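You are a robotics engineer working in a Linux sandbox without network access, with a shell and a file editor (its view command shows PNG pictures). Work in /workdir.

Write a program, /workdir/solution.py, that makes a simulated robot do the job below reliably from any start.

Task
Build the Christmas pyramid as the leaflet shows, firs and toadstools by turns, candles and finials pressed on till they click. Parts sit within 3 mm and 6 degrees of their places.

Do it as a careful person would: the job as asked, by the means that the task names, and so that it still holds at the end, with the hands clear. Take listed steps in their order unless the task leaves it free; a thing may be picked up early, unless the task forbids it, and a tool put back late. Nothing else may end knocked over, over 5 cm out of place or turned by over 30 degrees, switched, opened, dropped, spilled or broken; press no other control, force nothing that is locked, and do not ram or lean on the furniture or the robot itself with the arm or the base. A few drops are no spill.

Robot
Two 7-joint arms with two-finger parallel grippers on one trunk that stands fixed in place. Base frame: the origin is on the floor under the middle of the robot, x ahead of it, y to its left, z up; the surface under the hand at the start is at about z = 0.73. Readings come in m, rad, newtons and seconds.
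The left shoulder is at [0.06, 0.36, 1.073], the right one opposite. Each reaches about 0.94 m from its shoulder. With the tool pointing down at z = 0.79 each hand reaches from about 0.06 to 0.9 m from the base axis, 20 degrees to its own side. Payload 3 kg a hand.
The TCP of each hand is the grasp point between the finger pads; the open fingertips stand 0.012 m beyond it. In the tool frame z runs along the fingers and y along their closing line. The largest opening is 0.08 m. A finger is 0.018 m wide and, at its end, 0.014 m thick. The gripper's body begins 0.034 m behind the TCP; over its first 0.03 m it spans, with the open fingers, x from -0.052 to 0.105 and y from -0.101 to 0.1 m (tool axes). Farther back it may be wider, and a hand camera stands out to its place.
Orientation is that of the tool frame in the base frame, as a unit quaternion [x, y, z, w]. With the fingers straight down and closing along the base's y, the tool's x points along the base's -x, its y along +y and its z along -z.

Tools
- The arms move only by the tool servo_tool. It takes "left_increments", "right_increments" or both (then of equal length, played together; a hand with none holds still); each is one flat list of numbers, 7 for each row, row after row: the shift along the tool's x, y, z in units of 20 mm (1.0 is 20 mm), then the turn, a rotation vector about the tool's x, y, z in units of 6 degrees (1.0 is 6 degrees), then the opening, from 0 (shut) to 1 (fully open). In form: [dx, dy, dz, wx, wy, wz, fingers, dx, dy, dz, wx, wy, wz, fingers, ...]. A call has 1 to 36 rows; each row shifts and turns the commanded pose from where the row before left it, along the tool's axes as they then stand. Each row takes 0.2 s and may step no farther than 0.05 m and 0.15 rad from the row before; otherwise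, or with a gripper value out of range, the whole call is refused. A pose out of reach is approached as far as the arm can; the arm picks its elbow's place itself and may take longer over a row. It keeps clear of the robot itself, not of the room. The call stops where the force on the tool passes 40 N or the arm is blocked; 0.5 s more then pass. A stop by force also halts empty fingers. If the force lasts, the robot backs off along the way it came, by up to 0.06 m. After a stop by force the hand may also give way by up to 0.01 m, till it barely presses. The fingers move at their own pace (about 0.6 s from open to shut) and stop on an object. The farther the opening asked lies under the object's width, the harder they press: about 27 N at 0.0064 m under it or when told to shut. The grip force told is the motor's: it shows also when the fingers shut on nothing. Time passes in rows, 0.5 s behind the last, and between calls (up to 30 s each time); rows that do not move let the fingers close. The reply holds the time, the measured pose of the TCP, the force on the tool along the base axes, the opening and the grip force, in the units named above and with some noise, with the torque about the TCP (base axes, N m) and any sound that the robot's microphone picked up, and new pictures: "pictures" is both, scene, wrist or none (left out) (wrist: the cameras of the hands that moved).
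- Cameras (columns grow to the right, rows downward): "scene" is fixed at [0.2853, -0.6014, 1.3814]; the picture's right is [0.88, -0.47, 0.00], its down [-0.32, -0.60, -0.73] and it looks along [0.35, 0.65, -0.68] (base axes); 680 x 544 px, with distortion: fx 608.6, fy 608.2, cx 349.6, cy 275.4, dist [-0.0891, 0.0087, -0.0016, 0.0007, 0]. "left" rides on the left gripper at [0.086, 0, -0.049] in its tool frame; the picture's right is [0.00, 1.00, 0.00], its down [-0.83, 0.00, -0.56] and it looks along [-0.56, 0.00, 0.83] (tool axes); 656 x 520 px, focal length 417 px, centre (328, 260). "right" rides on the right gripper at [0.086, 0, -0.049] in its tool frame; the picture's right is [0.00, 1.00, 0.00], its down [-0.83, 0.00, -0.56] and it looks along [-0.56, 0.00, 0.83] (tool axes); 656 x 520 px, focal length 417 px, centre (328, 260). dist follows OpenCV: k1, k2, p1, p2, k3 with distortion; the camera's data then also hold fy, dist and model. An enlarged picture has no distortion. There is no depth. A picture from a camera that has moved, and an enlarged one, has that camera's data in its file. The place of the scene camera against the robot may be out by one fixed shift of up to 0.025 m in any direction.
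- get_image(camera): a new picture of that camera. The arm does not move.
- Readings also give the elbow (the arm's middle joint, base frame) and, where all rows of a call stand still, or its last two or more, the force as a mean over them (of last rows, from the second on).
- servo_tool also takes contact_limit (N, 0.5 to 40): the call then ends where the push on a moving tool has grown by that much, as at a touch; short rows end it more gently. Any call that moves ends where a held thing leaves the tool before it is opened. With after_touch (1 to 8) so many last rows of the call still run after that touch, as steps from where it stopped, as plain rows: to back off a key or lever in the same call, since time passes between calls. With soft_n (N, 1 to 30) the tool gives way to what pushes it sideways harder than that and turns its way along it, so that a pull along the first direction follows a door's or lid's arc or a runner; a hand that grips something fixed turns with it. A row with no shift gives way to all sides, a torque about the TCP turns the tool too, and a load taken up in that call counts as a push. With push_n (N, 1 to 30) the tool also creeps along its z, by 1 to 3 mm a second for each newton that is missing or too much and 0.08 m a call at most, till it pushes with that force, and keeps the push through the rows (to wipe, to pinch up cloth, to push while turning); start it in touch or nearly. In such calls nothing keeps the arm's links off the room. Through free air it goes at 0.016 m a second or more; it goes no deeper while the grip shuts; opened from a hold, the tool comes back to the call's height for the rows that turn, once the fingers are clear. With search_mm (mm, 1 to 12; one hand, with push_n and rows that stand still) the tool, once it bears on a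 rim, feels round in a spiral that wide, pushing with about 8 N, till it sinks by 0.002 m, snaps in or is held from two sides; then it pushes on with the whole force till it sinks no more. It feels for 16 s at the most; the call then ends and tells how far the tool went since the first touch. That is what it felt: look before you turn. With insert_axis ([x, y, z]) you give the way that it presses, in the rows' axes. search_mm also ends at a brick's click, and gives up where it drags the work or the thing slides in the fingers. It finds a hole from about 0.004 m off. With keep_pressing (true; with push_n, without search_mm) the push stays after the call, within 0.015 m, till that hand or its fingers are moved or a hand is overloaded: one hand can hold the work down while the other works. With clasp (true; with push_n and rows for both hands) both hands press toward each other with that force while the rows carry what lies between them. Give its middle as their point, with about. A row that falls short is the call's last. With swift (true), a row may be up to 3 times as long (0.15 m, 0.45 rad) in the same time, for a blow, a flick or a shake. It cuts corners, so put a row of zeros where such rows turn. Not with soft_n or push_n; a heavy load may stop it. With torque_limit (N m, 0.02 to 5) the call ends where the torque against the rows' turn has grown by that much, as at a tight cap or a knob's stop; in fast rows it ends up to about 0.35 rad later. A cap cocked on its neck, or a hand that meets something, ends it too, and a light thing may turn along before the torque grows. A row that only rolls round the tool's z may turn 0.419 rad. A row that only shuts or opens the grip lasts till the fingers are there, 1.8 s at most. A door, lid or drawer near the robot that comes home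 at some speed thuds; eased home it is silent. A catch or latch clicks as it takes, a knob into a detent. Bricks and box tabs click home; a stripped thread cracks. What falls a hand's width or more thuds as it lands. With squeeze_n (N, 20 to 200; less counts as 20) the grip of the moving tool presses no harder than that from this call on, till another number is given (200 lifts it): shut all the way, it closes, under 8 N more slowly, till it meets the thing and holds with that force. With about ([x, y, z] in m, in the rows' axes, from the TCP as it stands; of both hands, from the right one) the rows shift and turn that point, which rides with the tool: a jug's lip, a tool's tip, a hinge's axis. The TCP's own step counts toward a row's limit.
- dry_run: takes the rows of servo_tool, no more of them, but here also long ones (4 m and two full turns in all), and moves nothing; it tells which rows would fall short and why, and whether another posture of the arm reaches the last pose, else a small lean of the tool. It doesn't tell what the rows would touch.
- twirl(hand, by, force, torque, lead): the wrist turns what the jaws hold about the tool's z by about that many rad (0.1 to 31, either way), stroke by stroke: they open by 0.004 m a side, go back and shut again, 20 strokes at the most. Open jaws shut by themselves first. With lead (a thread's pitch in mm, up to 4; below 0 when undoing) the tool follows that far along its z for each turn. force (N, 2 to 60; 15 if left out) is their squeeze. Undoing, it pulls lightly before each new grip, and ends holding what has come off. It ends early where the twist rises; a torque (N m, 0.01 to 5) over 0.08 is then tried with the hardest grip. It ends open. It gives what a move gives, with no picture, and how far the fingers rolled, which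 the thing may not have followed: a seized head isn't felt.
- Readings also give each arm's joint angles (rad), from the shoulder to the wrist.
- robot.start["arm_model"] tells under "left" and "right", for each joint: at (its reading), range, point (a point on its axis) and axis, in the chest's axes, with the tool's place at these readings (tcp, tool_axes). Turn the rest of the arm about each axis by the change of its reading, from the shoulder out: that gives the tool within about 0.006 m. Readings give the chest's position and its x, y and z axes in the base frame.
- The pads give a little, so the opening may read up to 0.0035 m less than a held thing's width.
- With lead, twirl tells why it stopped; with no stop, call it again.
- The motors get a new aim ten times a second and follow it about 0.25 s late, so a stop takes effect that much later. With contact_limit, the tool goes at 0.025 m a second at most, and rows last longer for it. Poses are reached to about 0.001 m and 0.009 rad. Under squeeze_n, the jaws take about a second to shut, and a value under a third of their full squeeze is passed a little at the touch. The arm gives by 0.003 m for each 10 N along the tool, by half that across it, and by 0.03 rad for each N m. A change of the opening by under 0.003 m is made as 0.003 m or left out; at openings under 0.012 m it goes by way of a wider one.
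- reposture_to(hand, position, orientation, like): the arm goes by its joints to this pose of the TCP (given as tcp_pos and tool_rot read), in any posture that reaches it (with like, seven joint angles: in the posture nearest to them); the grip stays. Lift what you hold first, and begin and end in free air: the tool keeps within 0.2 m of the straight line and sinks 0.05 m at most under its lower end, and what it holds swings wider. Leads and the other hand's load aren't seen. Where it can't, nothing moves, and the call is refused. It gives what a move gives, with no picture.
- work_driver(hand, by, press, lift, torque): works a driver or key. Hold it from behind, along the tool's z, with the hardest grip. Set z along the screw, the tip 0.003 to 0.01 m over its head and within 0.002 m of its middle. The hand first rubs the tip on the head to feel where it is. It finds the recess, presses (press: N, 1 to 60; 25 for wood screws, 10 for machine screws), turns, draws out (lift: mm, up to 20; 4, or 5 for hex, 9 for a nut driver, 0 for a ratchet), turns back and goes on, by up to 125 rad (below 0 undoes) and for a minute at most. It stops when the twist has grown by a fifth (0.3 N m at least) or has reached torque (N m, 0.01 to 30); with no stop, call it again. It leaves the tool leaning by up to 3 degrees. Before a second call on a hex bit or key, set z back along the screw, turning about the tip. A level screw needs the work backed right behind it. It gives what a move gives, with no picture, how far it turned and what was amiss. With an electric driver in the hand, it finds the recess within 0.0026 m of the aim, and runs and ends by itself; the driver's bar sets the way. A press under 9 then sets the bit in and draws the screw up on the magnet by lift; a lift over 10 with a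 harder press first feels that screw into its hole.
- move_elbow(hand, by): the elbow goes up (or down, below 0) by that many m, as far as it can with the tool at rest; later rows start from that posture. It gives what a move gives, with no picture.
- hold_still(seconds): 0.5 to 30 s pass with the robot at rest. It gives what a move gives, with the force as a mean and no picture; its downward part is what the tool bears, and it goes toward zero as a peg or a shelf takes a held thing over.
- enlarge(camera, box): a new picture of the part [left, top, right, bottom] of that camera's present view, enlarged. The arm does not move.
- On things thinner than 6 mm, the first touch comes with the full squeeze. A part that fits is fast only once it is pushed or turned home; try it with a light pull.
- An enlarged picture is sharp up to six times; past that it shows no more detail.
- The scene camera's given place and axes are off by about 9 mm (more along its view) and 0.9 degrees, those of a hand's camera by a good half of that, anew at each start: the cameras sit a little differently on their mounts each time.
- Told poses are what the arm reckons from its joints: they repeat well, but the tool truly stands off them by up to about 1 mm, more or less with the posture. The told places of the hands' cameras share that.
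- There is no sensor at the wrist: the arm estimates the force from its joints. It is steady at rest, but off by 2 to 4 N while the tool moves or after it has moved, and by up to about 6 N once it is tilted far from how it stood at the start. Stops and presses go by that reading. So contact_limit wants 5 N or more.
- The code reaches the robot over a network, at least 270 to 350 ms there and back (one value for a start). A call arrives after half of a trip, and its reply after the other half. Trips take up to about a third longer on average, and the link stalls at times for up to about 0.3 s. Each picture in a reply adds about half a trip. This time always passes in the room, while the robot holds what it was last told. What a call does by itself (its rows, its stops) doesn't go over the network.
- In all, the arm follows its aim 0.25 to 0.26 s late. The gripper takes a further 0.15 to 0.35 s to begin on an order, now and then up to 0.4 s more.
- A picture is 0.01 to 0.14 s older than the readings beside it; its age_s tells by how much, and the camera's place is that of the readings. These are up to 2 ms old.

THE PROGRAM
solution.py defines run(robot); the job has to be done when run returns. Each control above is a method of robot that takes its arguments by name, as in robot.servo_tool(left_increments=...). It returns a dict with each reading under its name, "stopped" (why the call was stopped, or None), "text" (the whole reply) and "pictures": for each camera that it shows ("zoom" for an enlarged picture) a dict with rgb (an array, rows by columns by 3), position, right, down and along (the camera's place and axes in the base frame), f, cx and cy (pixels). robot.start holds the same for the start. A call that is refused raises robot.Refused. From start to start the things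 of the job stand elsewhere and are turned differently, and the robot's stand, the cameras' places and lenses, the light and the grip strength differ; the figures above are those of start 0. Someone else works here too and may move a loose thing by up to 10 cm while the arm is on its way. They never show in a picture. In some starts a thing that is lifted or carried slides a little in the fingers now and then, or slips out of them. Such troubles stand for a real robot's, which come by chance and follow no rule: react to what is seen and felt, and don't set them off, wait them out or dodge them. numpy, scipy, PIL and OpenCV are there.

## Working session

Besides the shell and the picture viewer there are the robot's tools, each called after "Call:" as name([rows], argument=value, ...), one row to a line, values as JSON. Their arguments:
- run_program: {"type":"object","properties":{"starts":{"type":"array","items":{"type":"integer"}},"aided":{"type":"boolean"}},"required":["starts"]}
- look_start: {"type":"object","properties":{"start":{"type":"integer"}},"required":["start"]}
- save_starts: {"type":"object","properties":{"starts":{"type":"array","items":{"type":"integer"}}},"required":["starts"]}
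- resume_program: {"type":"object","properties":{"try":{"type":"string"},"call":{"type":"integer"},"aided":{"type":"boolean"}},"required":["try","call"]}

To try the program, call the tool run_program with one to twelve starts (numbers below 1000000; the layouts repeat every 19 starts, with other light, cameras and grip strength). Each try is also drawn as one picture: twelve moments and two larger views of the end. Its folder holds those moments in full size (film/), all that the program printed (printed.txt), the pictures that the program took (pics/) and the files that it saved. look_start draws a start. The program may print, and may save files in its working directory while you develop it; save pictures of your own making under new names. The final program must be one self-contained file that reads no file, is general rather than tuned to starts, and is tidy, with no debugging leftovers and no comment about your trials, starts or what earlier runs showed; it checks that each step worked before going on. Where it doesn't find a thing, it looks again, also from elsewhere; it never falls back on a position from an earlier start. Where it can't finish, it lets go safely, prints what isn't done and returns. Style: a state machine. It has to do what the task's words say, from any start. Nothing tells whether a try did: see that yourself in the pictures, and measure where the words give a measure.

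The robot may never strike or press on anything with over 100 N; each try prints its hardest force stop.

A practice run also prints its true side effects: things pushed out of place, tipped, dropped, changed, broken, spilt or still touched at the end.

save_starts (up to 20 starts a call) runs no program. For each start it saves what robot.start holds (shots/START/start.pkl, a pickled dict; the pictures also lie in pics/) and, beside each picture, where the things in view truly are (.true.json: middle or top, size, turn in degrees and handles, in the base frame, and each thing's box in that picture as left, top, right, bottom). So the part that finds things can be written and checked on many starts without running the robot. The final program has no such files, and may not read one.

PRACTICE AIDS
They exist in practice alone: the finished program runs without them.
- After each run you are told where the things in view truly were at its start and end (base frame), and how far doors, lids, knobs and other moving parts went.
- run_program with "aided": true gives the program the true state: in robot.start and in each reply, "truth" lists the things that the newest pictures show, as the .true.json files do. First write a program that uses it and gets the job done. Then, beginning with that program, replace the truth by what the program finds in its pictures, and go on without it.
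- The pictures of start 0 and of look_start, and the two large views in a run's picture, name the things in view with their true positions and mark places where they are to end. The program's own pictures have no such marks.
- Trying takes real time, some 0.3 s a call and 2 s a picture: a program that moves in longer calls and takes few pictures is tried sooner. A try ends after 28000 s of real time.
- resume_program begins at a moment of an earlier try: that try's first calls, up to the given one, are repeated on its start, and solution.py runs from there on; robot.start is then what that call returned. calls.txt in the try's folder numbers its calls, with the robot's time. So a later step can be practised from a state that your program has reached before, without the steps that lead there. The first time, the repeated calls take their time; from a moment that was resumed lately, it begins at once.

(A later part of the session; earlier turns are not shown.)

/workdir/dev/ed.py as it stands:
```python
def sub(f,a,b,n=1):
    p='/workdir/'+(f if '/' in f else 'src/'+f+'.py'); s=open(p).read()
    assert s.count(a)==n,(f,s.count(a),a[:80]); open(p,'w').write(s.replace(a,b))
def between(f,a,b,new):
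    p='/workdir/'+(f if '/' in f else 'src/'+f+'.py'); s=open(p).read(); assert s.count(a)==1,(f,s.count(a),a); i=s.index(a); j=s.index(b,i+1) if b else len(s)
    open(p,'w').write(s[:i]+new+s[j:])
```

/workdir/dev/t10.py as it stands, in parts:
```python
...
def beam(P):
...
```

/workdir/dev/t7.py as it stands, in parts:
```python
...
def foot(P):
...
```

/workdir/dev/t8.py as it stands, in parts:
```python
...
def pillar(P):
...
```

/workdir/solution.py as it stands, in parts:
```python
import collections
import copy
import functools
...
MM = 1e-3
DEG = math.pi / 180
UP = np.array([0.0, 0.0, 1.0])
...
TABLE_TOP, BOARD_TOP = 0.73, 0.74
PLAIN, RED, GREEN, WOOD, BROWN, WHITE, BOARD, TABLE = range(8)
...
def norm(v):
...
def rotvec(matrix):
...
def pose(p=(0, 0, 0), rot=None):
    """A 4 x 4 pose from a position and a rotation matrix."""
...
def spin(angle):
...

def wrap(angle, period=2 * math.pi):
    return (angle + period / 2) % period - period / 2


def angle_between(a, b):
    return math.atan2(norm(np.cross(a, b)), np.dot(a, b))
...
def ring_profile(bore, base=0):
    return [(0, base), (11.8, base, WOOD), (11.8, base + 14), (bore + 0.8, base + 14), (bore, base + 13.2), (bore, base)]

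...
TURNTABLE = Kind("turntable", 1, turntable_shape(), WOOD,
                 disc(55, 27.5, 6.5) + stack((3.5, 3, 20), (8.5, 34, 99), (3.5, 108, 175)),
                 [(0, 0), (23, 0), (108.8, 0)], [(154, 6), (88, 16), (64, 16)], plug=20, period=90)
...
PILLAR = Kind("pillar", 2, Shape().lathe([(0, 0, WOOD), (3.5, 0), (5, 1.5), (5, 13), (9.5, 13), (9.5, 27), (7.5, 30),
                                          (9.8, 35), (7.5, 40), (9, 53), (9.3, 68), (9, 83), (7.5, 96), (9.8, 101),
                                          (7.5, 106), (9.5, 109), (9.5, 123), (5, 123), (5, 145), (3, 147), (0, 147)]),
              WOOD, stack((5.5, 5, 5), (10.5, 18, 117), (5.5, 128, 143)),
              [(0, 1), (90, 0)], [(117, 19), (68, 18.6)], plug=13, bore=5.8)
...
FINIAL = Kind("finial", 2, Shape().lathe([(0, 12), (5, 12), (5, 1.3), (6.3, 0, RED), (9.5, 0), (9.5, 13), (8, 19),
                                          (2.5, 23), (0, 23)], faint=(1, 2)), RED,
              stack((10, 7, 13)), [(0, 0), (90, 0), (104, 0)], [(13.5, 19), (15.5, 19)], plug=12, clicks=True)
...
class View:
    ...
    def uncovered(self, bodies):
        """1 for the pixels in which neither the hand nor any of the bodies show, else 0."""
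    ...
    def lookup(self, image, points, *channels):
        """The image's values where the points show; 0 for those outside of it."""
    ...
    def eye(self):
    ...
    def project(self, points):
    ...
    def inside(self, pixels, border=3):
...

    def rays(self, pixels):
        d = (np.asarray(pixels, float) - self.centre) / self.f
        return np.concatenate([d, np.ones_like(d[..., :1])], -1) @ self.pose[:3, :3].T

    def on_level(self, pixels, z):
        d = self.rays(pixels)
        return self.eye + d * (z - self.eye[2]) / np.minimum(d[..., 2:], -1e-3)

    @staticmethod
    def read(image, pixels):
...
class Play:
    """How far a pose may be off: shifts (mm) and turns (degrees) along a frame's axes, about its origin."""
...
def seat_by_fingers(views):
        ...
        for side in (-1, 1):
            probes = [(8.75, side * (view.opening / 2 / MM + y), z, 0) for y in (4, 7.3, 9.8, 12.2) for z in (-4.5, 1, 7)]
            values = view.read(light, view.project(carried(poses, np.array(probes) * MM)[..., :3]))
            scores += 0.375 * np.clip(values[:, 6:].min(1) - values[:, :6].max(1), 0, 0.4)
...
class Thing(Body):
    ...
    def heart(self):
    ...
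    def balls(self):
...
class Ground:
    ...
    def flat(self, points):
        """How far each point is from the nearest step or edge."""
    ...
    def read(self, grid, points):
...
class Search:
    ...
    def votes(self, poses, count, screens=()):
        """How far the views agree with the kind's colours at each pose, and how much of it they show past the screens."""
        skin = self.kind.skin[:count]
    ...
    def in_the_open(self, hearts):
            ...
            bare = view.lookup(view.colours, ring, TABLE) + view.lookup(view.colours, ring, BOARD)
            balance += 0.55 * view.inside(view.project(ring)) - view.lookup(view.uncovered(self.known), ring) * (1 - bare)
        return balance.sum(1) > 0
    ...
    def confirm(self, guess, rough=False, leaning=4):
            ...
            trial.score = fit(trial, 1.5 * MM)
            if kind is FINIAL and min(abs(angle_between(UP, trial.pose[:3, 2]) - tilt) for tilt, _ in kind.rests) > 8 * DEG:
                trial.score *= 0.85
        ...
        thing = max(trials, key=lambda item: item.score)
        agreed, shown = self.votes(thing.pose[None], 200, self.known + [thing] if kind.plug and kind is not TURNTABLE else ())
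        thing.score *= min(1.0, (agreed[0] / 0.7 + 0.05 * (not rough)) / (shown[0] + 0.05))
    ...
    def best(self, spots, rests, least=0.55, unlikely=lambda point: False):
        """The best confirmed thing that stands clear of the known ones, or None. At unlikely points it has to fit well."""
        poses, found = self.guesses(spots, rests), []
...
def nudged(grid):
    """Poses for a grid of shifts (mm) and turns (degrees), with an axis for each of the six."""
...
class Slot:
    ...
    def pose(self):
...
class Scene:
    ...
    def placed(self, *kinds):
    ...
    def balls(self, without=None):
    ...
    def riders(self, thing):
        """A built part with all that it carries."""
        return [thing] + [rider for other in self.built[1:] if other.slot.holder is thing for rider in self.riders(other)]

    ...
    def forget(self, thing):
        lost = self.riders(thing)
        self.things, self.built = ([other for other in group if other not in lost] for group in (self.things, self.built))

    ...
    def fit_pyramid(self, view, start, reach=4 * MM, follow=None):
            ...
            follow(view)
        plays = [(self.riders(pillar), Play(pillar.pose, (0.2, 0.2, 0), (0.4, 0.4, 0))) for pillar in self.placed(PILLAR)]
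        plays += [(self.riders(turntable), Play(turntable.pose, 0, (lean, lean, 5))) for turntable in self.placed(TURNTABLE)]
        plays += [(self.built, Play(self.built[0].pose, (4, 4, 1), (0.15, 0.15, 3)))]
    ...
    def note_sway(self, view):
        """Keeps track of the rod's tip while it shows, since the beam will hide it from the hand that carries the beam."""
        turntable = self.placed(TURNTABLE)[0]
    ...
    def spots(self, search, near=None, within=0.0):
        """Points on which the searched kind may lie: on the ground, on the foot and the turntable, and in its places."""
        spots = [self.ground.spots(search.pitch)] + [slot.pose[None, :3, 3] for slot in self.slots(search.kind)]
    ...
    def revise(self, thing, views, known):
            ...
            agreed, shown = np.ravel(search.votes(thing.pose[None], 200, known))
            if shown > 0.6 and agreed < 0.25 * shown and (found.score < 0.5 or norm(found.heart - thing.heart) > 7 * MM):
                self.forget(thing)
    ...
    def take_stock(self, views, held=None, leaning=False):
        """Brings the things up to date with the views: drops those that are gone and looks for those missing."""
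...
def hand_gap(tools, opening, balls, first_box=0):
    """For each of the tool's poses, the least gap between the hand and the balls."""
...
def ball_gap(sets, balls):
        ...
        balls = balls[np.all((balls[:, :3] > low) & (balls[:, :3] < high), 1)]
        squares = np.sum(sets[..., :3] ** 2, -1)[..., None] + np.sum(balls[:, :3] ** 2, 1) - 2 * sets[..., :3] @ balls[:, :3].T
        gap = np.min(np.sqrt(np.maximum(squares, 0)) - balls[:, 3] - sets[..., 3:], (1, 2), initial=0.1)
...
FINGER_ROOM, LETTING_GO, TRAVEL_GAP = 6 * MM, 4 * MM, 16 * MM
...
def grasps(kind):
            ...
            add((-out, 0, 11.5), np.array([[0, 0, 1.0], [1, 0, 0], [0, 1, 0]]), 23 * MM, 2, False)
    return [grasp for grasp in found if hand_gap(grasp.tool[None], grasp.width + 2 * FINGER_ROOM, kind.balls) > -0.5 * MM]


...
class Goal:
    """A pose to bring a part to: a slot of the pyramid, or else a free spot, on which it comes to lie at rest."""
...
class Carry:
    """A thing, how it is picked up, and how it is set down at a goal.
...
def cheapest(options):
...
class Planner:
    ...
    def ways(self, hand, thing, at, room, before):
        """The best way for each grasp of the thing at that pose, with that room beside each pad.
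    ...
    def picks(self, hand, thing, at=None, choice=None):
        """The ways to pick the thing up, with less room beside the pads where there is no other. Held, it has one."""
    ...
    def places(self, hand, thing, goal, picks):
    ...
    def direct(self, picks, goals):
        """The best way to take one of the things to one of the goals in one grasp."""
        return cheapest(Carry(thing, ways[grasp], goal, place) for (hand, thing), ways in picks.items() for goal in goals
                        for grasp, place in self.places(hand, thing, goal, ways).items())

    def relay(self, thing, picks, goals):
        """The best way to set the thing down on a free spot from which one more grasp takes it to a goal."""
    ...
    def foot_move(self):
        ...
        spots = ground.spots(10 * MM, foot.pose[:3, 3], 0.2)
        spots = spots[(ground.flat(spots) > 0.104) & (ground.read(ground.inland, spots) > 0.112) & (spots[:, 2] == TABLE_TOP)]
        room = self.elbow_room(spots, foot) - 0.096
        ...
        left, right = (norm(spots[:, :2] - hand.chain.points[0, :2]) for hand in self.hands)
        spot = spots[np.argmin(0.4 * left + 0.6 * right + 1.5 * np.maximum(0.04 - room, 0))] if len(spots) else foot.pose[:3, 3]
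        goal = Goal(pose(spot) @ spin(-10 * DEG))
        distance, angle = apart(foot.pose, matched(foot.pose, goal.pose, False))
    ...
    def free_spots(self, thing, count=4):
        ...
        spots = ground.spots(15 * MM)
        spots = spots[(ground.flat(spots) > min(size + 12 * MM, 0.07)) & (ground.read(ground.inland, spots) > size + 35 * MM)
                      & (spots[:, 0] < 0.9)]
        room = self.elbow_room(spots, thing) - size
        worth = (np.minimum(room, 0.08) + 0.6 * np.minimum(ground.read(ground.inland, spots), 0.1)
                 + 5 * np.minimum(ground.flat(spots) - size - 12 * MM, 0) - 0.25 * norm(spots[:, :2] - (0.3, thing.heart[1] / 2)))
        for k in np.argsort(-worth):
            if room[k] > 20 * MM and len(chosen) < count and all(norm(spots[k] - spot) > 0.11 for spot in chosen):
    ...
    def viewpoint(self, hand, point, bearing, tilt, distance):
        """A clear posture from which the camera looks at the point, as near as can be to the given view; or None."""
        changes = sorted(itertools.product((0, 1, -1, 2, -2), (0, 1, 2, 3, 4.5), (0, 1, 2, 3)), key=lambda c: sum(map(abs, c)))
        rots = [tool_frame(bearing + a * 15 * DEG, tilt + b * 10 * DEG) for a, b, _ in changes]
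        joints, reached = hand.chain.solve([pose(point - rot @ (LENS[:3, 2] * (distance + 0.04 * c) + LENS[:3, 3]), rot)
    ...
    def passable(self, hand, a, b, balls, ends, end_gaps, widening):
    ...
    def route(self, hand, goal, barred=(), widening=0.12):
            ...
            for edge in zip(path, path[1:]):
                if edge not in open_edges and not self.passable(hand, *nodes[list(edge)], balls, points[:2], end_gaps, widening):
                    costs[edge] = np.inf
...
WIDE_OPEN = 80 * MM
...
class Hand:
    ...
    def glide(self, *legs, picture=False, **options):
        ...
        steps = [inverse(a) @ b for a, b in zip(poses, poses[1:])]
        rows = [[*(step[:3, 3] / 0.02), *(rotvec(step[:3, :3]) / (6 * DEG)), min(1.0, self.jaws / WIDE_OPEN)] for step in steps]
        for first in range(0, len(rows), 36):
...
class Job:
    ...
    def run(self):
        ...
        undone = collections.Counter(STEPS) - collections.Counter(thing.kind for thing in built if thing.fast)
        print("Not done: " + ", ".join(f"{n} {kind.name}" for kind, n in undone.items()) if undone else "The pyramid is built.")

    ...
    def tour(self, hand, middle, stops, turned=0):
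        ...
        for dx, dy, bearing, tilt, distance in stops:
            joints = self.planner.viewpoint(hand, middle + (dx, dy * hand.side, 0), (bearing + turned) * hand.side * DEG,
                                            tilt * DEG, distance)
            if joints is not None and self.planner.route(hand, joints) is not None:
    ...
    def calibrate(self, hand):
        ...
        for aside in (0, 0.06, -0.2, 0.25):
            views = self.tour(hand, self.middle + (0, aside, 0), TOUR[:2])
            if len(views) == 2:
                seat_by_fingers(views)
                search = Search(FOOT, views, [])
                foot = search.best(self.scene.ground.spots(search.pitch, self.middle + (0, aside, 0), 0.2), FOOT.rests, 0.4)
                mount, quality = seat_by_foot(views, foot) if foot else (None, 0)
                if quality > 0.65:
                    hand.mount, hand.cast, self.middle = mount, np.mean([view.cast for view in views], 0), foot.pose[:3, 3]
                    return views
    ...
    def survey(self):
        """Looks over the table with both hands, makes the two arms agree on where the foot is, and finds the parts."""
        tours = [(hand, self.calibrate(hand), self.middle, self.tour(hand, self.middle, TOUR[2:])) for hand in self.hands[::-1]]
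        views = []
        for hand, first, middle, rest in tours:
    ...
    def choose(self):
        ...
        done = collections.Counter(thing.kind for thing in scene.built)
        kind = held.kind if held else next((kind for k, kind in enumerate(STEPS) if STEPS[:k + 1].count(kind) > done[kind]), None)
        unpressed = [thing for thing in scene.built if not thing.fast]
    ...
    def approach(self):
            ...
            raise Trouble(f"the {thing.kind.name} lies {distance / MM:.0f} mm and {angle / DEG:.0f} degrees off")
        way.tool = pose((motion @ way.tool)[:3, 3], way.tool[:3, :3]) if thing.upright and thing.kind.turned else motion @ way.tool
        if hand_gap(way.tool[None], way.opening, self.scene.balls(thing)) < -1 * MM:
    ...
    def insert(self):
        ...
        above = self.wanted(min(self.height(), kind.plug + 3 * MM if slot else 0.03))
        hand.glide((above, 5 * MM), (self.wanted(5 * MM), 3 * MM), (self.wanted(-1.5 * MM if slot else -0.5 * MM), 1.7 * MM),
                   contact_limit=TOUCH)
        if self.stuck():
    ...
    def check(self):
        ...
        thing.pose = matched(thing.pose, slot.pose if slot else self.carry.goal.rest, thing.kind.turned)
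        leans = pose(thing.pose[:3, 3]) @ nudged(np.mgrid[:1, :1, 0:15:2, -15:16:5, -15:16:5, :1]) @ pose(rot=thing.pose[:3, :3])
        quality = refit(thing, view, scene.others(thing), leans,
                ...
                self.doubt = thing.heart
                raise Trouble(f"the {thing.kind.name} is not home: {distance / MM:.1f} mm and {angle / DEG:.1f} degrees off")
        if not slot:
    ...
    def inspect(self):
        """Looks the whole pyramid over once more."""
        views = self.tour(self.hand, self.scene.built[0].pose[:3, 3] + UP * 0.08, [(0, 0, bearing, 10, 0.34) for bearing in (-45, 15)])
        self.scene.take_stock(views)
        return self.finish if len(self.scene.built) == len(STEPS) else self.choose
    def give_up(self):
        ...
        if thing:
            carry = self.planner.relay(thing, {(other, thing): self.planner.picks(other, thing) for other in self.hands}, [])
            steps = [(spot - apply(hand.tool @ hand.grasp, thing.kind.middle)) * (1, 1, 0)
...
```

```bash
cd /workdir && cp -r src /tmp/src_before_tidy && cat > /tmp/e.py <<'EOF'
exec(open('dev/ed.py').read())
sub('a_geom','import collections\nimport copy','''"""Builds the Christmas pyramid with two arms, guided by the hands' cameras.

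The parts are found by fitting their shapes to the pictures. Each is then picked up, measured in the fingers, brought
over its place, pushed home and checked, in the order of the leaflet. Job is the state machine that does this.
"""

import collections
import copy''')
sub('b_parts','''    return [(0, base), (11.8, base, WOOD), (11.8, base + 14), (bore + 0.8, base + 14), (bore, base + 13.2), (bore, base)]''',
'''    top = base + 14
    return [(0, base), (11.8, base, WOOD), (11.8, top), (bore + 0.8, top), (bore, top - 0.8), (bore, base)]''')
sub('c_fit','''            probes = [(8.75, side * (view.opening / 2 / MM + y), z, 0) for y in (4, 7.3, 9.8, 12.2) for z in (-4.5, 1, 7)]''',
'''            probes = [(8.75, side * (view.opening / 2 / MM + y), z, 0)
                      for y in (4, 7.3, 9.8, 12.2) for z in (-4.5, 1, 7)]''')
sub('d_find','''"""How far the views agree with the kind's colours at each pose, and how much of it they show past the screens."""''',
'''"""How far the views agree with the kind's colours at each pose, and how much of it shows past the screens."""''')
sub('d_find','''            balance += 0.55 * view.inside(view.project(ring)) - view.lookup(view.uncovered(self.known), ring) * (1 - bare)''',
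'''            unknown = view.lookup(view.uncovered(self.known), ring) * (1 - bare)
            balance += 0.55 * view.inside(view.project(ring)) - unknown''')
sub('d_find','''            if kind is FINIAL and min(abs(angle_between(UP, trial.pose[:3, 2]) - tilt) for tilt, _ in kind.rests) > 8 * DEG:''',
'''            tilt = angle_between(UP, trial.pose[:3, 2])
            if kind is FINIAL and min(abs(tilt - rest) for rest, _ in kind.rests) > 8 * DEG:''')
sub('d_find','''        agreed, shown = self.votes(thing.pose[None], 200, self.known + [thing] if kind.plug and kind is not TURNTABLE else ())''',
'''        screens = self.known + [thing] if kind.plug and kind is not TURNTABLE else ()
        agreed, shown = self.votes(thing.pose[None], 200, screens)''')
sub('d_find','''"""The best confirmed thing that stands clear of the known ones, or None. At unlikely points it has to fit well."""''',
'''"""The best confirmed thing clear of the known ones, or None. At unlikely points it has to fit well."""''')
sub('d_find','''        return [thing] + [rider for other in self.built[1:] if other.slot.holder is thing for rider in self.riders(other)]''',
'''        borne = [other for other in self.built[1:] if other.slot.holder is thing]
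        return [thing] + [rider for other in borne for rider in self.riders(other)]''')
sub('d_find','''        self.things, self.built = ([other for other in group if other not in lost] for group in (self.things, self.built))''',
'''        self.things = [other for other in self.things if other not in lost]
        self.built = [other for other in self.built if other not in lost]''')
sub('d_find','''        plays = [(self.riders(pillar), Play(pillar.pose, (0.2, 0.2, 0), (0.4, 0.4, 0))) for pillar in self.placed(PILLAR)]
        plays += [(self.riders(turntable), Play(turntable.pose, 0, (lean, lean, 5))) for turntable in self.placed(TURNTABLE)]''',
'''        plays = [(self.riders(part), Play(part.pose, (0.2, 0.2, 0), (0.4, 0.4, 0))) for part in self.placed(PILLAR)]
        plays += [(self.riders(part), Play(part.pose, 0, (lean, lean, 5))) for part in self.placed(TURNTABLE)]''')
sub('d_find','''"""Keeps track of the rod's tip while it shows, since the beam will hide it from the hand that carries the beam."""''',
'''"""Keeps track of the rod's tip while it shows, since the beam will hide it from the hand that carries it."""''')
sub('d_find','''"""Points on which the searched kind may lie: on the ground, on the foot and the turntable, and in its places."""''',
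'''"""Points on which the searched kind may lie: on the ground, the foot and the turntable, and in its places."""''')
sub('d_find','''            if shown > 0.6 and agreed < 0.25 * shown and (found.score < 0.5 or norm(found.heart - thing.heart) > 7 * MM):''',
'''            misfit = found.score < 0.5 or norm(found.heart - thing.heart) > 7 * MM
            if misfit and shown > 0.6 and agreed < 0.25 * shown:''')
sub('e_arm','''        squares = np.sum(sets[..., :3] ** 2, -1)[..., None] + np.sum(balls[:, :3] ** 2, 1) - 2 * sets[..., :3] @ balls[:, :3].T''',
'''        own, other = sets[..., :3], balls[:, :3]
        squares = np.sum(own ** 2, -1)[..., None] + np.sum(other ** 2, 1) - 2 * own @ other.T''')
sub('f_plan','''    return [grasp for grasp in found if hand_gap(grasp.tool[None], grasp.width + 2 * FINGER_ROOM, kind.balls) > -0.5 * MM]''',
'''    return [grasp for grasp in found
            if hand_gap(grasp.tool[None], grasp.width + 2 * FINGER_ROOM, kind.balls) > -0.5 * MM]''')
sub('f_plan','''        return cheapest(Carry(thing, ways[grasp], goal, place) for (hand, thing), ways in picks.items() for goal in goals
                        for grasp, place in self.places(hand, thing, goal, ways).items())''',
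'''        return cheapest(Carry(thing, ways[grasp], goal, place) for (hand, thing), ways in picks.items()
                        for goal in goals for grasp, place in self.places(hand, thing, goal, ways).items())''')
sub('f_plan','''        spots = spots[(ground.flat(spots) > 0.104) & (ground.read(ground.inland, spots) > 0.112) & (spots[:, 2] == TABLE_TOP)]''',
'''        spots = spots[spots[:, 2] == TABLE_TOP]
        spots = spots[(ground.flat(spots) > 0.104) & (ground.read(ground.inland, spots) > 0.112)]''')
sub('f_plan','''        spot = spots[np.argmin(0.4 * left + 0.6 * right + 1.5 * np.maximum(0.04 - room, 0))] if len(spots) else foot.pose[:3, 3]
        goal = Goal(pose(spot) @ spin(-10 * DEG))''',
'''        costs = 0.4 * left + 0.6 * right + 1.5 * np.maximum(0.04 - room, 0)
        goal = Goal(pose(spots[np.argmin(costs)] if len(spots) else foot.pose[:3, 3]) @ spin(-10 * DEG))''')
sub('f_plan','''        spots = spots[(ground.flat(spots) > min(size + 12 * MM, 0.07)) & (ground.read(ground.inland, spots) > size + 35 * MM)
                      & (spots[:, 0] < 0.9)]''',
'''        spots = spots[(ground.read(ground.inland, spots) > size + 35 * MM) & (spots[:, 0] < 0.9)
                      & (ground.flat(spots) > min(size + 12 * MM, 0.07))]''')
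sub('f_plan','''                 + 5 * np.minimum(ground.flat(spots) - size - 12 * MM, 0) - 0.25 * norm(spots[:, :2] - (0.3, thing.heart[1] / 2)))''',
'''                 + 5 * np.minimum(ground.flat(spots) - size - 12 * MM, 0)
                 - 0.25 * norm(spots[:, :2] - (0.3, thing.heart[1] / 2)))''')
sub('f_plan','''        changes = sorted(itertools.product((0, 1, -1, 2, -2), (0, 1, 2, 3, 4.5), (0, 1, 2, 3)), key=lambda c: sum(map(abs, c)))''',
'''        changes = sorted(itertools.product((0, 1, -1, 2, -2), (0, 1, 2, 3, 4.5), (0, 1, 2, 3)),
                         key=lambda change: sum(map(abs, change)))''')
sub('f_plan','''                if edge not in open_edges and not self.passable(hand, *nodes[list(edge)], balls, points[:2], end_gaps, widening):''',
'''                a, b = nodes[list(edge)]
                if edge not in open_edges and not self.passable(hand, a, b, balls, points[:2], end_gaps, widening):''')
sub('g_hand','''        rows = [[*(step[:3, 3] / 0.02), *(rotvec(step[:3, :3]) / (6 * DEG)), min(1.0, self.jaws / WIDE_OPEN)] for step in steps]''',
'''        fingers = min(1.0, self.jaws / WIDE_OPEN)
        rows = [[*(step[:3, 3] / 0.02), *(rotvec(step[:3, :3]) / (6 * DEG)), fingers] for step in steps]''')
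sub('h_job','''        print("Not done: " + ", ".join(f"{n} {kind.name}" for kind, n in undone.items()) if undone else "The pyramid is built.")''',
'''        names = ", ".join(f"{count} {kind.name}" for kind, count in undone.items())
        print(f"Not done: {names}" if undone else "The pyramid is built.")''')
sub('h_job','''            joints = self.planner.viewpoint(hand, middle + (dx, dy * hand.side, 0), (bearing + turned) * hand.side * DEG,
                                            tilt * DEG, distance)''',
'''            point = middle + (dx, dy * hand.side, 0)
            joints = self.planner.viewpoint(hand, point, (bearing + turned) * hand.side * DEG, tilt * DEG, distance)''')
sub('h_job','''            views = self.tour(hand, self.middle + (0, aside, 0), TOUR[:2])
''','''            point = self.middle + (0, aside, 0)
            views = self.tour(hand, point, TOUR[:2])
''')
sub('h_job','''self.scene.ground.spots(search.pitch, self.middle + (0, aside, 0), 0.2)''','''self.scene.ground.spots(search.pitch, point, 0.2)''')
sub('h_job','''                    hand.mount, hand.cast, self.middle = mount, np.mean([view.cast for view in views], 0), foot.pose[:3, 3]''',
'''                    hand.mount, hand.cast = mount, np.mean([view.cast for view in views], 0)
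                    self.middle = foot.pose[:3, 3]''')
sub('h_job','''        tours = [(hand, self.calibrate(hand), self.middle, self.tour(hand, self.middle, TOUR[2:])) for hand in self.hands[::-1]]''',
'''        tours = [(hand, self.calibrate(hand), self.middle, self.tour(hand, self.middle, TOUR[2:]))
                 for hand in self.hands[::-1]]''')
sub('h_job','''        kind = held.kind if held else next((kind for k, kind in enumerate(STEPS) if STEPS[:k + 1].count(kind) > done[kind]), None)''',
'''        due = (kind for k, kind in enumerate(STEPS) if STEPS[:k + 1].count(kind) > done[kind])
        kind = held.kind if held else next(due, None)''')
sub('h_job','''        way.tool = pose((motion @ way.tool)[:3, 3], way.tool[:3, :3]) if thing.upright and thing.kind.turned else motion @ way.tool''',
'''        moved = motion @ way.tool
        way.tool = pose(moved[:3, 3], way.tool[:3, :3]) if thing.upright and thing.kind.turned else moved''')
sub('h_job','''        hand.glide((above, 5 * MM), (self.wanted(5 * MM), 3 * MM), (self.wanted(-1.5 * MM if slot else -0.5 * MM), 1.7 * MM),
                   contact_limit=TOUCH)''',
'''        home = self.wanted(-1.5 * MM if slot else -0.5 * MM)
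        hand.glide((above, 5 * MM), (self.wanted(5 * MM), 3 * MM), (home, 1.7 * MM), contact_limit=TOUCH)''')
sub('h_job','''        leans = pose(thing.pose[:3, 3]) @ nudged(np.mgrid[:1, :1, 0:15:2, -15:16:5, -15:16:5, :1]) @ pose(rot=thing.pose[:3, :3])''',
'''        misses = nudged(np.mgrid[:1, :1, 0:15:2, -15:16:5, -15:16:5, :1])
        leans = pose(thing.pose[:3, 3]) @ misses @ pose(rot=thing.pose[:3, :3])''')
sub('h_job','''                raise Trouble(f"the {thing.kind.name} is not home: {distance / MM:.1f} mm and {angle / DEG:.1f} degrees off")''',
'''                raise Trouble(f"the {thing.kind.name} shows {distance / MM:.1f} mm and {angle / DEG:.1f} degrees off")''')
sub('h_job','''        views = self.tour(self.hand, self.scene.built[0].pose[:3, 3] + UP * 0.08, [(0, 0, bearing, 10, 0.34) for bearing in (-45, 15)])
        self.scene.take_stock(views)''',
'''        middle = self.scene.built[0].pose[:3, 3] + UP * 0.08
        self.scene.take_stock(self.tour(self.hand, middle, [(0, 0, bearing, 10, 0.34) for bearing in (-45, 15)]))''')
sub('h_job','''            carry = self.planner.relay(thing, {(other, thing): self.planner.picks(other, thing) for other in self.hands}, [])''',
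'''            picks = {(other, thing): self.planner.picks(other, thing) for other in self.hands}
            carry = self.planner.relay(thing, picks, [])''')
EOF
python3 /tmp/e.py && awk 'length>120{print FILENAME":"FNR": "length" "$0}' src/*.py; python3 mk.py final && wc -l solution.py && cat > /tmp/lint.py <<'EOF'
import ast,sys,builtins,symtable,re
src=open('/workdir/solution.py').read(); tree=ast.parse(src)
top=symtable.symtable(src,'s','exec'); G={s.get_name() for s in top.get_symbols() if s.is_assigned() or s.is_imported() or s.is_namespace()}
def walk(t):
    for s in t.get_symbols():
        if s.is_global() and s.is_referenced() and s.get_name() not in G and not hasattr(builtins,s.get_name()): print('undefined',s.get_name(),t.get_name())
        if t.get_type()=='function' and s.is_local() and not s.is_referenced() and not s.get_name().startswith(('_','.')) and s.get_name()!='self':
            used=any(c2.get_name()==s.get_name() for c in allkids(t) for c2 in c.get_symbols())
            if not used: print('unused local',s.get_name(),t.get_name())
    for c in t.get_children(): walk(c)
def allkids(t):
    for c in t.get_children():
        yield c; yield from allkids(c)
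walk(top)
names=set(G)|{n.name for n in ast.walk(tree) if isinstance(n,ast.FunctionDef)}|{n.attr for n in ast.walk(tree) if isinstance(n,ast.Attribute) and isinstance(n.ctx,ast.Store)}
for n in sorted(names):
    if len(re.findall(r'\b'+n+r'\b',src))<2 and not n.startswith('__'): print('once only',n)
EOF
python3 /tmp/lint.py; grep -n "open(\|pickle\|truth\|print(" solution.py
```

```text
2460 solution.py
unused local rim lathe
unused local z genexpr
unused local at stack
unused local z disc
unused local reach __init__
unused local share __init__
unused local gradients descend
unused local bodies quality
unused local side seat_by_fingers
unused local screens __init__
unused local point lambda
unused local kind loose
unused local kinds placed
unused local thing others
unused local lost forget
unused local points slots
unused local lean fit_pyramid
unused local motion seen_twist
unused local on_board brinking
unused local leaning take_stock
unused local elbow links
unused local inward links
unused local width cages
unused local picks relay
unused local seconds relay
unused local after shoving
unused local strokes shoving
unused local balls elbow_room
unused local point viewpoint
unused local bearing viewpoint
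unused local tilt viewpoint
unused local distance viewpoint
unused local tools route
unused local fingers glide
once only on_level
once only wrap
919:    def in_the_open(self, hearts):
940:                best = best[self.in_the_open(hearts[best])]
1990:                print(f"{state.__name__}: {trouble}")
1998:        print(f"Not done: {names}" if undone else "The pyramid is built.")
2116:            print("Not found: " + ", ".join(kind.name for kind in self.scene.missing()))
2401:            print(f"The {thing.kind.name} is in place.")
```

```bash
cd /workdir && grep -n "rays\|on_level\|wrap(" src/*.py dev/hook.py dev/lib.py | cut -c1-140; cat > /tmp/e.py <<'EOF'
exec(open('dev/ed.py').read())
sub('a_geom','''def wrap(angle, period=2 * math.pi):
    return (angle + period / 2) % period - period / 2


''','')
sub('c_fit','''    def rays(self, pixels):
        d = (np.asarray(pixels, float) - self.centre) / self.f
        return np.concatenate([d, np.ones_like(d[..., :1])], -1) @ self.pose[:3, :3].T

    def on_level(self, pixels, z):
        d = self.rays(pixels)
        return self.eye + d * (z - self.eye[2]) / np.minimum(d[..., 2:], -1e-3)

''','')
EOF
python3 /tmp/e.py; python3 mk.py final; python3 /tmp/lint.py | grep -v "unused local"; cp solution.py dev/final_v2.py; python3 mk.py dev 0; df -h /workdir | tail -1; du -sh runs
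```

```text
src/a_geom.py:86:def wrap(angle, period=2 * math.pi):
src/c_fit.py:82:    def rays(self, pixels):
src/c_fit.py:86:    def on_level(self, pixels, z):
src/c_fit.py:87:        d = self.rays(pixels)
/dev/vda        252G  6.6G   75G   9% /
5.0G	runs
```

Call:
run_program(starts=[306,318,320,304,305,307], aided=true)

```text
start 306: the program ran to its end; ended at 639 s after 254 calls; force stops 0; side effects: none; picture: runs/026_start306/film.png
truly, at the start (base frame, m): pyramid foot middle [0.778, 0.012, 0.752], turned -16.0 degrees; pyramid turntable middle [0.793, 0.246, 0.829], turned -1.0 degrees; little fir middle [0.705, 0.442, 0.739], turned -2.0 degrees; toadstool middle [0.67, 0.235, 0.761], turned -90.0 degrees; little fir middle [0.67, 0.285, 0.768], turned -90.0 degrees; toadstool middle [0.629, 0.124, 0.743], turned -2.0 degrees; cross beam middle [0.605, 0.26, 0.754], turned -90.0 degrees; turned pillar middle [0.682, -0.172, 0.814], turned -89.0 degrees; turned pillar middle [0.617, -0.173, 0.814], turned -89.0 degrees; vane wheel middle [0.777, -0.281, 0.774], turned -89.0 degrees; red finial middle [0.615, -0.25, 0.751], turned -89.0 degrees; red finial middle [0.61, -0.371, 0.749], turned -45.0 degrees; pyramid candle middle [0.664, -0.228, 0.775], turned -89.0 degrees; pyramid candle middle [0.664, -0.272, 0.775], turned -89.0 degrees; pyramid candle middle [0.665, -0.316, 0.775], turned -89.0 degrees; pyramid candle middle [0.666, -0.36, 0.775], turned -89.0 degrees
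truly, at the end (base frame, m): pyramid foot middle [0.636, -0.031, 0.752], turned -6.0 degrees; pyramid turntable middle [0.636, -0.031, 0.843], turned 70.0 degrees; little fir middle [0.668, -0.017, 0.81], turned -176.0 degrees; toadstool middle [0.651, -0.063, 0.803], turned 132.0 degrees; little fir middle [0.604, -0.046, 0.81], turned 58.0 degrees; toadstool middle [0.622, 0.0, 0.804], turned -26.0 degrees; cross beam middle [0.636, -0.031, 0.884], turned -6.0 degrees; turned pillar middle [0.708, -0.038, 0.829], turned -75.0 degrees; turned pillar middle [0.565, -0.023, 0.829], turned -90.0 degrees; vane wheel middle [0.636, -0.031, 0.94], turned -60.0 degrees; red finial middle [0.708, -0.038, 0.902], turned -134.0 degrees; red finial middle [0.565, -0.023, 0.902], turned 167.0 degrees; pyramid candle middle [0.588, 0.028, 0.791], turned -60.0 degrees; pyramid candle middle [0.696, 0.017, 0.791], turned 106.0 degrees; pyramid candle middle [0.684, -0.09, 0.791], turned -30.0 degrees; pyramid candle middle [0.577, -0.079, 0.791], turned -60.0 degrees
The pyramid is built.
sim 639 real 829 cpu 144 calls 254 views 90

start 318: the program ran to its end; ended at 666 s after 265 calls; force stops 0; side effects: none; picture: runs/026_start318/film.png
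truly, at the start (base frame, m): pyramid foot middle [0.74, 0.155, 0.752], turned -90.0 degrees; pyramid turntable middle [0.792, 0.342, 0.829], turned -45.0 degrees; little fir middle [0.743, 0.593, 0.739], turned -14.0 degrees; toadstool middle [0.67, 0.385, 0.761], turned -90.0 degrees; little fir middle [0.674, 0.495, 0.768], turned 136.0 degrees; toadstool middle [0.652, 0.299, 0.761], turned -149.0 degrees; cross beam middle [0.605, 0.41, 0.754], turned -90.0 degrees; turned pillar middle [0.667, -0.02, 0.814], turned -92.0 degrees; turned pillar middle [0.602, -0.018, 0.814], turned -92.0 degrees; vane wheel middle [0.757, -0.132, 0.774], turned -92.0 degrees; red finial middle [0.584, -0.102, 0.749], turned 138.0 degrees; red finial middle [0.594, -0.285, 0.739], turned -132.0 degrees; pyramid candle middle [0.647, -0.074, 0.775], turned -92.0 degrees; pyramid candle middle [0.645, -0.118, 0.775], turned -92.0 degrees; pyramid candle middle [0.644, -0.162, 0.775], turned -92.0 degrees; pyramid candle middle [0.643, -0.206, 0.775], turned -92.0 degrees
truly, at the end (base frame, m): pyramid foot middle [0.639, 0.133, 0.752], turned 173.0 degrees; pyramid turntable middle [0.639, 0.133, 0.843], turned 73.0 degrees; little fir middle [0.67, 0.149, 0.81], turned -153.0 degrees; toadstool middle [0.655, 0.103, 0.803], turned -150.0 degrees; little fir middle [0.608, 0.116, 0.81], turned -105.0 degrees; toadstool middle [0.622, 0.164, 0.804], turned -74.0 degrees; cross beam middle [0.639, 0.134, 0.884], turned 173.0 degrees; turned pillar middle [0.71, 0.124, 0.829], turned -107.0 degrees; turned pillar middle [0.567, 0.142, 0.829], turned -77.0 degrees; vane wheel middle [0.639, 0.133, 0.94], turned -77.0 degrees; red finial middle [0.567, 0.142, 0.902], turned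 -136.0 degrees; pyramid candle middle [0.699, 0.18, 0.791], turned -135.0 degrees; pyramid candle middle [0.592, 0.194, 0.791], turned -31.0 degrees; pyramid candle middle [0.686, 0.073, 0.791], turned -33.0 degrees; pyramid candle middle [0.579, 0.087, 0.791], turned -79.0 degrees
The pyramid is built.
sim 666 real 867 cpu 169 calls 265 views 96

start 320: the program ran to its end; ended at 950 s after 390 calls; force stops 0; side effects: none; picture: runs/026_start320/film.png
truly, at the start (base frame, m): pyramid foot middle [0.811, 0.041, 0.752], turned -95.0 degrees; pyramid turntable middle [0.843, 0.312, 0.829], turned 61.0 degrees; little fir middle [0.784, 0.459, 0.758], turned 108.0 degrees; toadstool middle [0.716, 0.274, 0.761], turned -86.0 degrees; little fir middle [0.685, 0.398, 0.768], turned 30.0 degrees; toadstool middle [0.763, 0.196, 0.761], turned 162.0 degrees; cross beam middle [0.667, 0.268, 0.754], turned -90.0 degrees; turned pillar middle [0.719, -0.121, 0.814], turned -93.0 degrees; turned pillar middle [0.654, -0.118, 0.814], turned -93.0 degrees; vane wheel middle [0.807, -0.235, 0.774], turned -93.0 degrees; red finial middle [0.6, -0.169, 0.739], turned 116.0 degrees; red finial middle [0.633, -0.297, 0.749], turned -91.0 degrees; pyramid candle middle [0.697, -0.175, 0.775], turned -93.0 degrees; pyramid candle middle [0.695, -0.219, 0.775], turned -93.0 degrees; pyramid candle middle [0.693, -0.263, 0.775], turned -93.0 degrees; pyramid candle middle [0.691, -0.307, 0.775], turned -93.0 degrees
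truly, at the end (base frame, m): pyramid foot middle [0.69, 0.032, 0.752], turned 170.0 degrees; pyramid turntable middle [0.69, 0.032, 0.843], turned -104.0 degrees; little fir middle [0.708, 0.002, 0.81], turned -57.0 degrees; toadstool middle [0.661, 0.014, 0.804], turned -57.0 degrees; little fir middle [0.673, 0.062, 0.81], turned 103.0 degrees; toadstool middle [0.72, 0.049, 0.803], turned 102.0 degrees; cross beam middle [0.69, 0.032, 0.884], turned 170.0 degrees; turned pillar middle [0.761, 0.019, 0.829], turned -108.0 degrees; turned pillar middle [0.619, 0.044, 0.829], turned -93.0 degrees; vane wheel middle [0.69, 0.032, 0.94], turned -62.0 degrees; red finial middle [0.761, 0.019, 0.902], turned 163.0 degrees; red finial middle [0.619, 0.044, 0.902], turned -151.0 degrees; pyramid candle middle [0.647, 0.094, 0.791], turned -122.0 degrees; pyramid candle middle [0.753, 0.075, 0.791], turned -138.0 degrees; pyramid candle middle [0.733, -0.031, 0.791], turned -20.0 degrees; pyramid candle middle [0.627, -0.012, 0.791], turned -63.0 degrees
check: the vane wheel does not show where it was put
choose: no way is free to move the toadstool
choose: no way is free to move the candle
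choose: no way is free to move the candle
choose: no way is free to move the candle
choose: no way is free to move the candle
choose: no way is free to move the candle
choose: no way is free to move the candle
choose: no way is free to move the candle
choose: no way is free to move the candle
choose: no way is free to move the candle
choose: no way is free to move the candle
choose: no way is free to move the candle
choose: no way is free to move the candle
choose: no way is free to move the candle
Not done: 1 candle, 1 vane wheel
sim 950 real 1156 cpu 234 calls 390 views 148

start 304: the program ran to its end; ended at 646 s after 256 calls; force stops 0; side effects: none; picture: runs/026_start304/film.png
truly, at the start (base frame, m): pyramid foot middle [0.605, 0.054, 0.752], turned 105.0 degrees; pyramid turntable middle [0.72, 0.29, 0.829], turned -90.0 degrees; little fir middle [0.626, 0.451, 0.758], turned 28.0 degrees; toadstool middle [0.62, 0.285, 0.761], turned -90.0 degrees; little fir middle [0.62, 0.335, 0.768], turned -90.0 degrees; toadstool middle [0.62, 0.235, 0.761], turned -90.0 degrees; cross beam middle [0.535, 0.275, 0.754], turned -80.0 degrees; turned pillar middle [0.61, -0.115, 0.814], turned -90.0 degrees; turned pillar middle [0.545, -0.115, 0.814], turned -90.0 degrees; vane wheel middle [0.703, -0.225, 0.774], turned -90.0 degrees; red finial middle [0.53, -0.206, 0.749], turned 11.0 degrees; red finial middle [0.557, -0.348, 0.739], turned 114.0 degrees; pyramid candle middle [0.591, -0.17, 0.775], turned -90.0 degrees; pyramid candle middle [0.591, -0.214, 0.775], turned -90.0 degrees; pyramid candle middle [0.591, -0.258, 0.775], turned -90.0 degrees; pyramid candle middle [0.591, -0.302, 0.775], turned -90.0 degrees
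truly, at the end (base frame, m): pyramid foot middle [0.589, 0.041, 0.752], turned 170.0 degrees; pyramid turntable middle [0.589, 0.041, 0.843], turned -107.0 degrees; little fir middle [0.558, 0.025, 0.81], turned 117.0 degrees; toadstool middle [0.574, 0.072, 0.803], turned -1.0 degrees; little fir middle [0.621, 0.057, 0.81], turned -120.0 degrees; toadstool middle [0.605, 0.01, 0.804], turned 150.0 degrees; cross beam middle [0.59, 0.041, 0.884], turned -10.0 degrees; turned pillar middle [0.661, 0.028, 0.828], turned -105.0 degrees; turned pillar middle [0.519, 0.054, 0.828], turned -105.0 degrees; vane wheel middle [0.589, 0.041, 0.94], turned -45.0 degrees; red finial middle [0.519, 0.054, 0.902], turned 177.0 degrees; red finial middle [0.661, 0.028, 0.902], turned 166.0 degrees; pyramid candle middle [0.546, 0.103, 0.791], turned -89.0 degrees; pyramid candle middle [0.652, 0.084, 0.791], turned -134.0 degrees; pyramid candle middle [0.633, -0.022, 0.791], turned -18.0 degrees; pyramid candle middle [0.527, -0.003, 0.791], turned -61.0 degrees
The pyramid is built.
sim 646 real 853 cpu 160 calls 256 views 92

start 305: the program ran to its end; ended at 701 s after 274 calls; force stops 0; side effects: none; picture: runs/026_start305/film.png
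truly, at the start (base frame, m): pyramid foot middle [0.807, 0.058, 0.752], turned 96.0 degrees; pyramid turntable middle [0.866, 0.306, 0.829], turned 150.0 degrees; little fir middle [0.723, 0.491, 0.74], turned 146.0 degrees; toadstool middle [0.72, 0.285, 0.761], turned -90.0 degrees; little fir middle [0.72, 0.335, 0.768], turned -90.0 degrees; toadstool middle [0.864, 0.197, 0.761], turned -137.0 degrees; cross beam middle [0.633, 0.25, 0.753], turned 99.0 degrees; turned pillar middle [0.71, -0.115, 0.814], turned -90.0 degrees; turned pillar middle [0.645, -0.115, 0.814], turned -90.0 degrees; vane wheel middle [0.803, -0.225, 0.774], turned -90.0 degrees; red finial middle [0.624, -0.23, 0.749], turned -175.0 degrees; red finial middle [0.655, -0.347, 0.739], turned 172.0 degrees; pyramid candle middle [0.691, -0.17, 0.775], turned -90.0 degrees; pyramid candle middle [0.691, -0.214, 0.775], turned -90.0 degrees; pyramid candle middle [0.691, -0.258, 0.775], turned -90.0 degrees; pyramid candle middle [0.691, -0.302, 0.775], turned -90.0 degrees
truly, at the end (base frame, m): pyramid foot middle [0.691, 0.032, 0.752], turned -10.0 degrees; pyramid turntable middle [0.691, 0.032, 0.843], turned 58.0 degrees; little fir middle [0.658, 0.024, 0.81], turned 173.0 degrees; toadstool middle [0.699, -0.002, 0.804], turned 120.0 degrees; little fir middle [0.725, 0.039, 0.81], turned -165.0 degrees; toadstool middle [0.684, 0.066, 0.803], turned -167.0 degrees; cross beam middle [0.692, 0.032, 0.884], turned 171.0 degrees; turned pillar middle [0.762, 0.02, 0.829], turned -75.0 degrees; turned pillar middle [0.62, 0.044, 0.829], turned -75.0 degrees; vane wheel middle [0.691, 0.032, 0.94], turned -75.0 degrees; red finial middle [0.62, 0.044, 0.902], turned 155.0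 degrees; red finial middle [0.762, 0.02, 0.902], turned -172.0 degrees; pyramid candle middle [0.647, 0.094, 0.791], turned -119.0 degrees; pyramid candle middle [0.754, 0.076, 0.791], turned -120.0 degrees; pyramid candle middle [0.736, -0.031, 0.791], turned -16.0 degrees; pyramid candle middle [0.629, -0.013, 0.791], turned -61.0 degrees
check: the fir shows 2.8 mm and 1.9 degrees off
approach: the turntable lies 5 mm and 2 degrees off
approach: the beam lies 7 mm and 7 degrees off
The pyramid is built.
sim 701 real 889 cpu 157 calls 274 views 97

start 307: the program ran to its end; ended at 723 s after 274 calls; force stops 0; side effects: none; picture: runs/026_start307/film.png
truly, at the start (base frame, m): pyramid foot middle [0.751, 0.093, 0.752], turned -97.0 degrees; pyramid turntable middle [0.76, 0.345, 0.829], turned -88.0 degrees; little fir middle [0.73, 0.529, 0.739], turned 5.0 degrees; toadstool middle [0.661, 0.336, 0.761], turned -88.0 degrees; little fir middle [0.659, 0.386, 0.768], turned -88.0 degrees; toadstool middle [0.78, 0.259, 0.761], turned 57.0 degrees; cross beam middle [0.58, 0.259, 0.746], turned -65.0 degrees; turned pillar middle [0.662, -0.062, 0.814], turned -91.0 degrees; turned pillar middle [0.597, -0.061, 0.814], turned -91.0 degrees; vane wheel middle [0.753, -0.173, 0.774], turned -91.0 degrees; red finial middle [0.601, -0.168, 0.749], turned -126.0 degrees; red finial middle [0.583, -0.32, 0.739], turned 174.0 degrees; pyramid candle middle [0.642, -0.116, 0.775], turned -91.0 degrees; pyramid candle middle [0.641, -0.16, 0.775], turned -91.0 degrees; pyramid candle middle [0.641, -0.204, 0.775], turned -91.0 degrees; pyramid candle middle [0.64, -0.248, 0.775], turned -91.0 degrees
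truly, at the end (base frame, m): pyramid foot middle [0.661, 0.081, 0.752], turned 170.0 degrees; pyramid turntable middle [0.661, 0.081, 0.843], turned -106.0 degrees; little fir middle [0.631, 0.065, 0.81], turned -102.0 degrees; toadstool middle [0.677, 0.051, 0.803], turned 152.0 degrees; little fir middle [0.691, 0.098, 0.81], turned -119.0 degrees; toadstool middle [0.644, 0.112, 0.803], turned 117.0 degrees; cross beam middle [0.66, 0.081, 0.884], turned -10.0 degrees; turned pillar middle [0.732, 0.068, 0.829], turned -31.0 degrees; turned pillar middle [0.59, 0.094, 0.829], turned -76.0 degrees; vane wheel middle [0.661, 0.081, 0.94], turned -61.0 degrees; red finial middle [0.59, 0.094, 0.902], turned 174.0 degrees; red finial middle [0.732, 0.068, 0.902], turned -87.0 degrees; pyramid candle middle [0.617, 0.144, 0.791], turned -89.0 degrees; pyramid candle middle [0.724, 0.124, 0.791], turned -133.0 degrees; pyramid candle middle [0.704, 0.018, 0.791], turned -16.0 degrees; pyramid candle middle [0.598, 0.038, 0.791], turned -63.0 degrees
check: the fir shows 6.4 mm and 1.4 degrees off
approach: the turntable lies 5 mm and 2 degrees off
approach: the finial lies 5 mm and 2 degrees off
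The pyramid is built.
sim 723 real 944 cpu 177 calls 274 views 99
```

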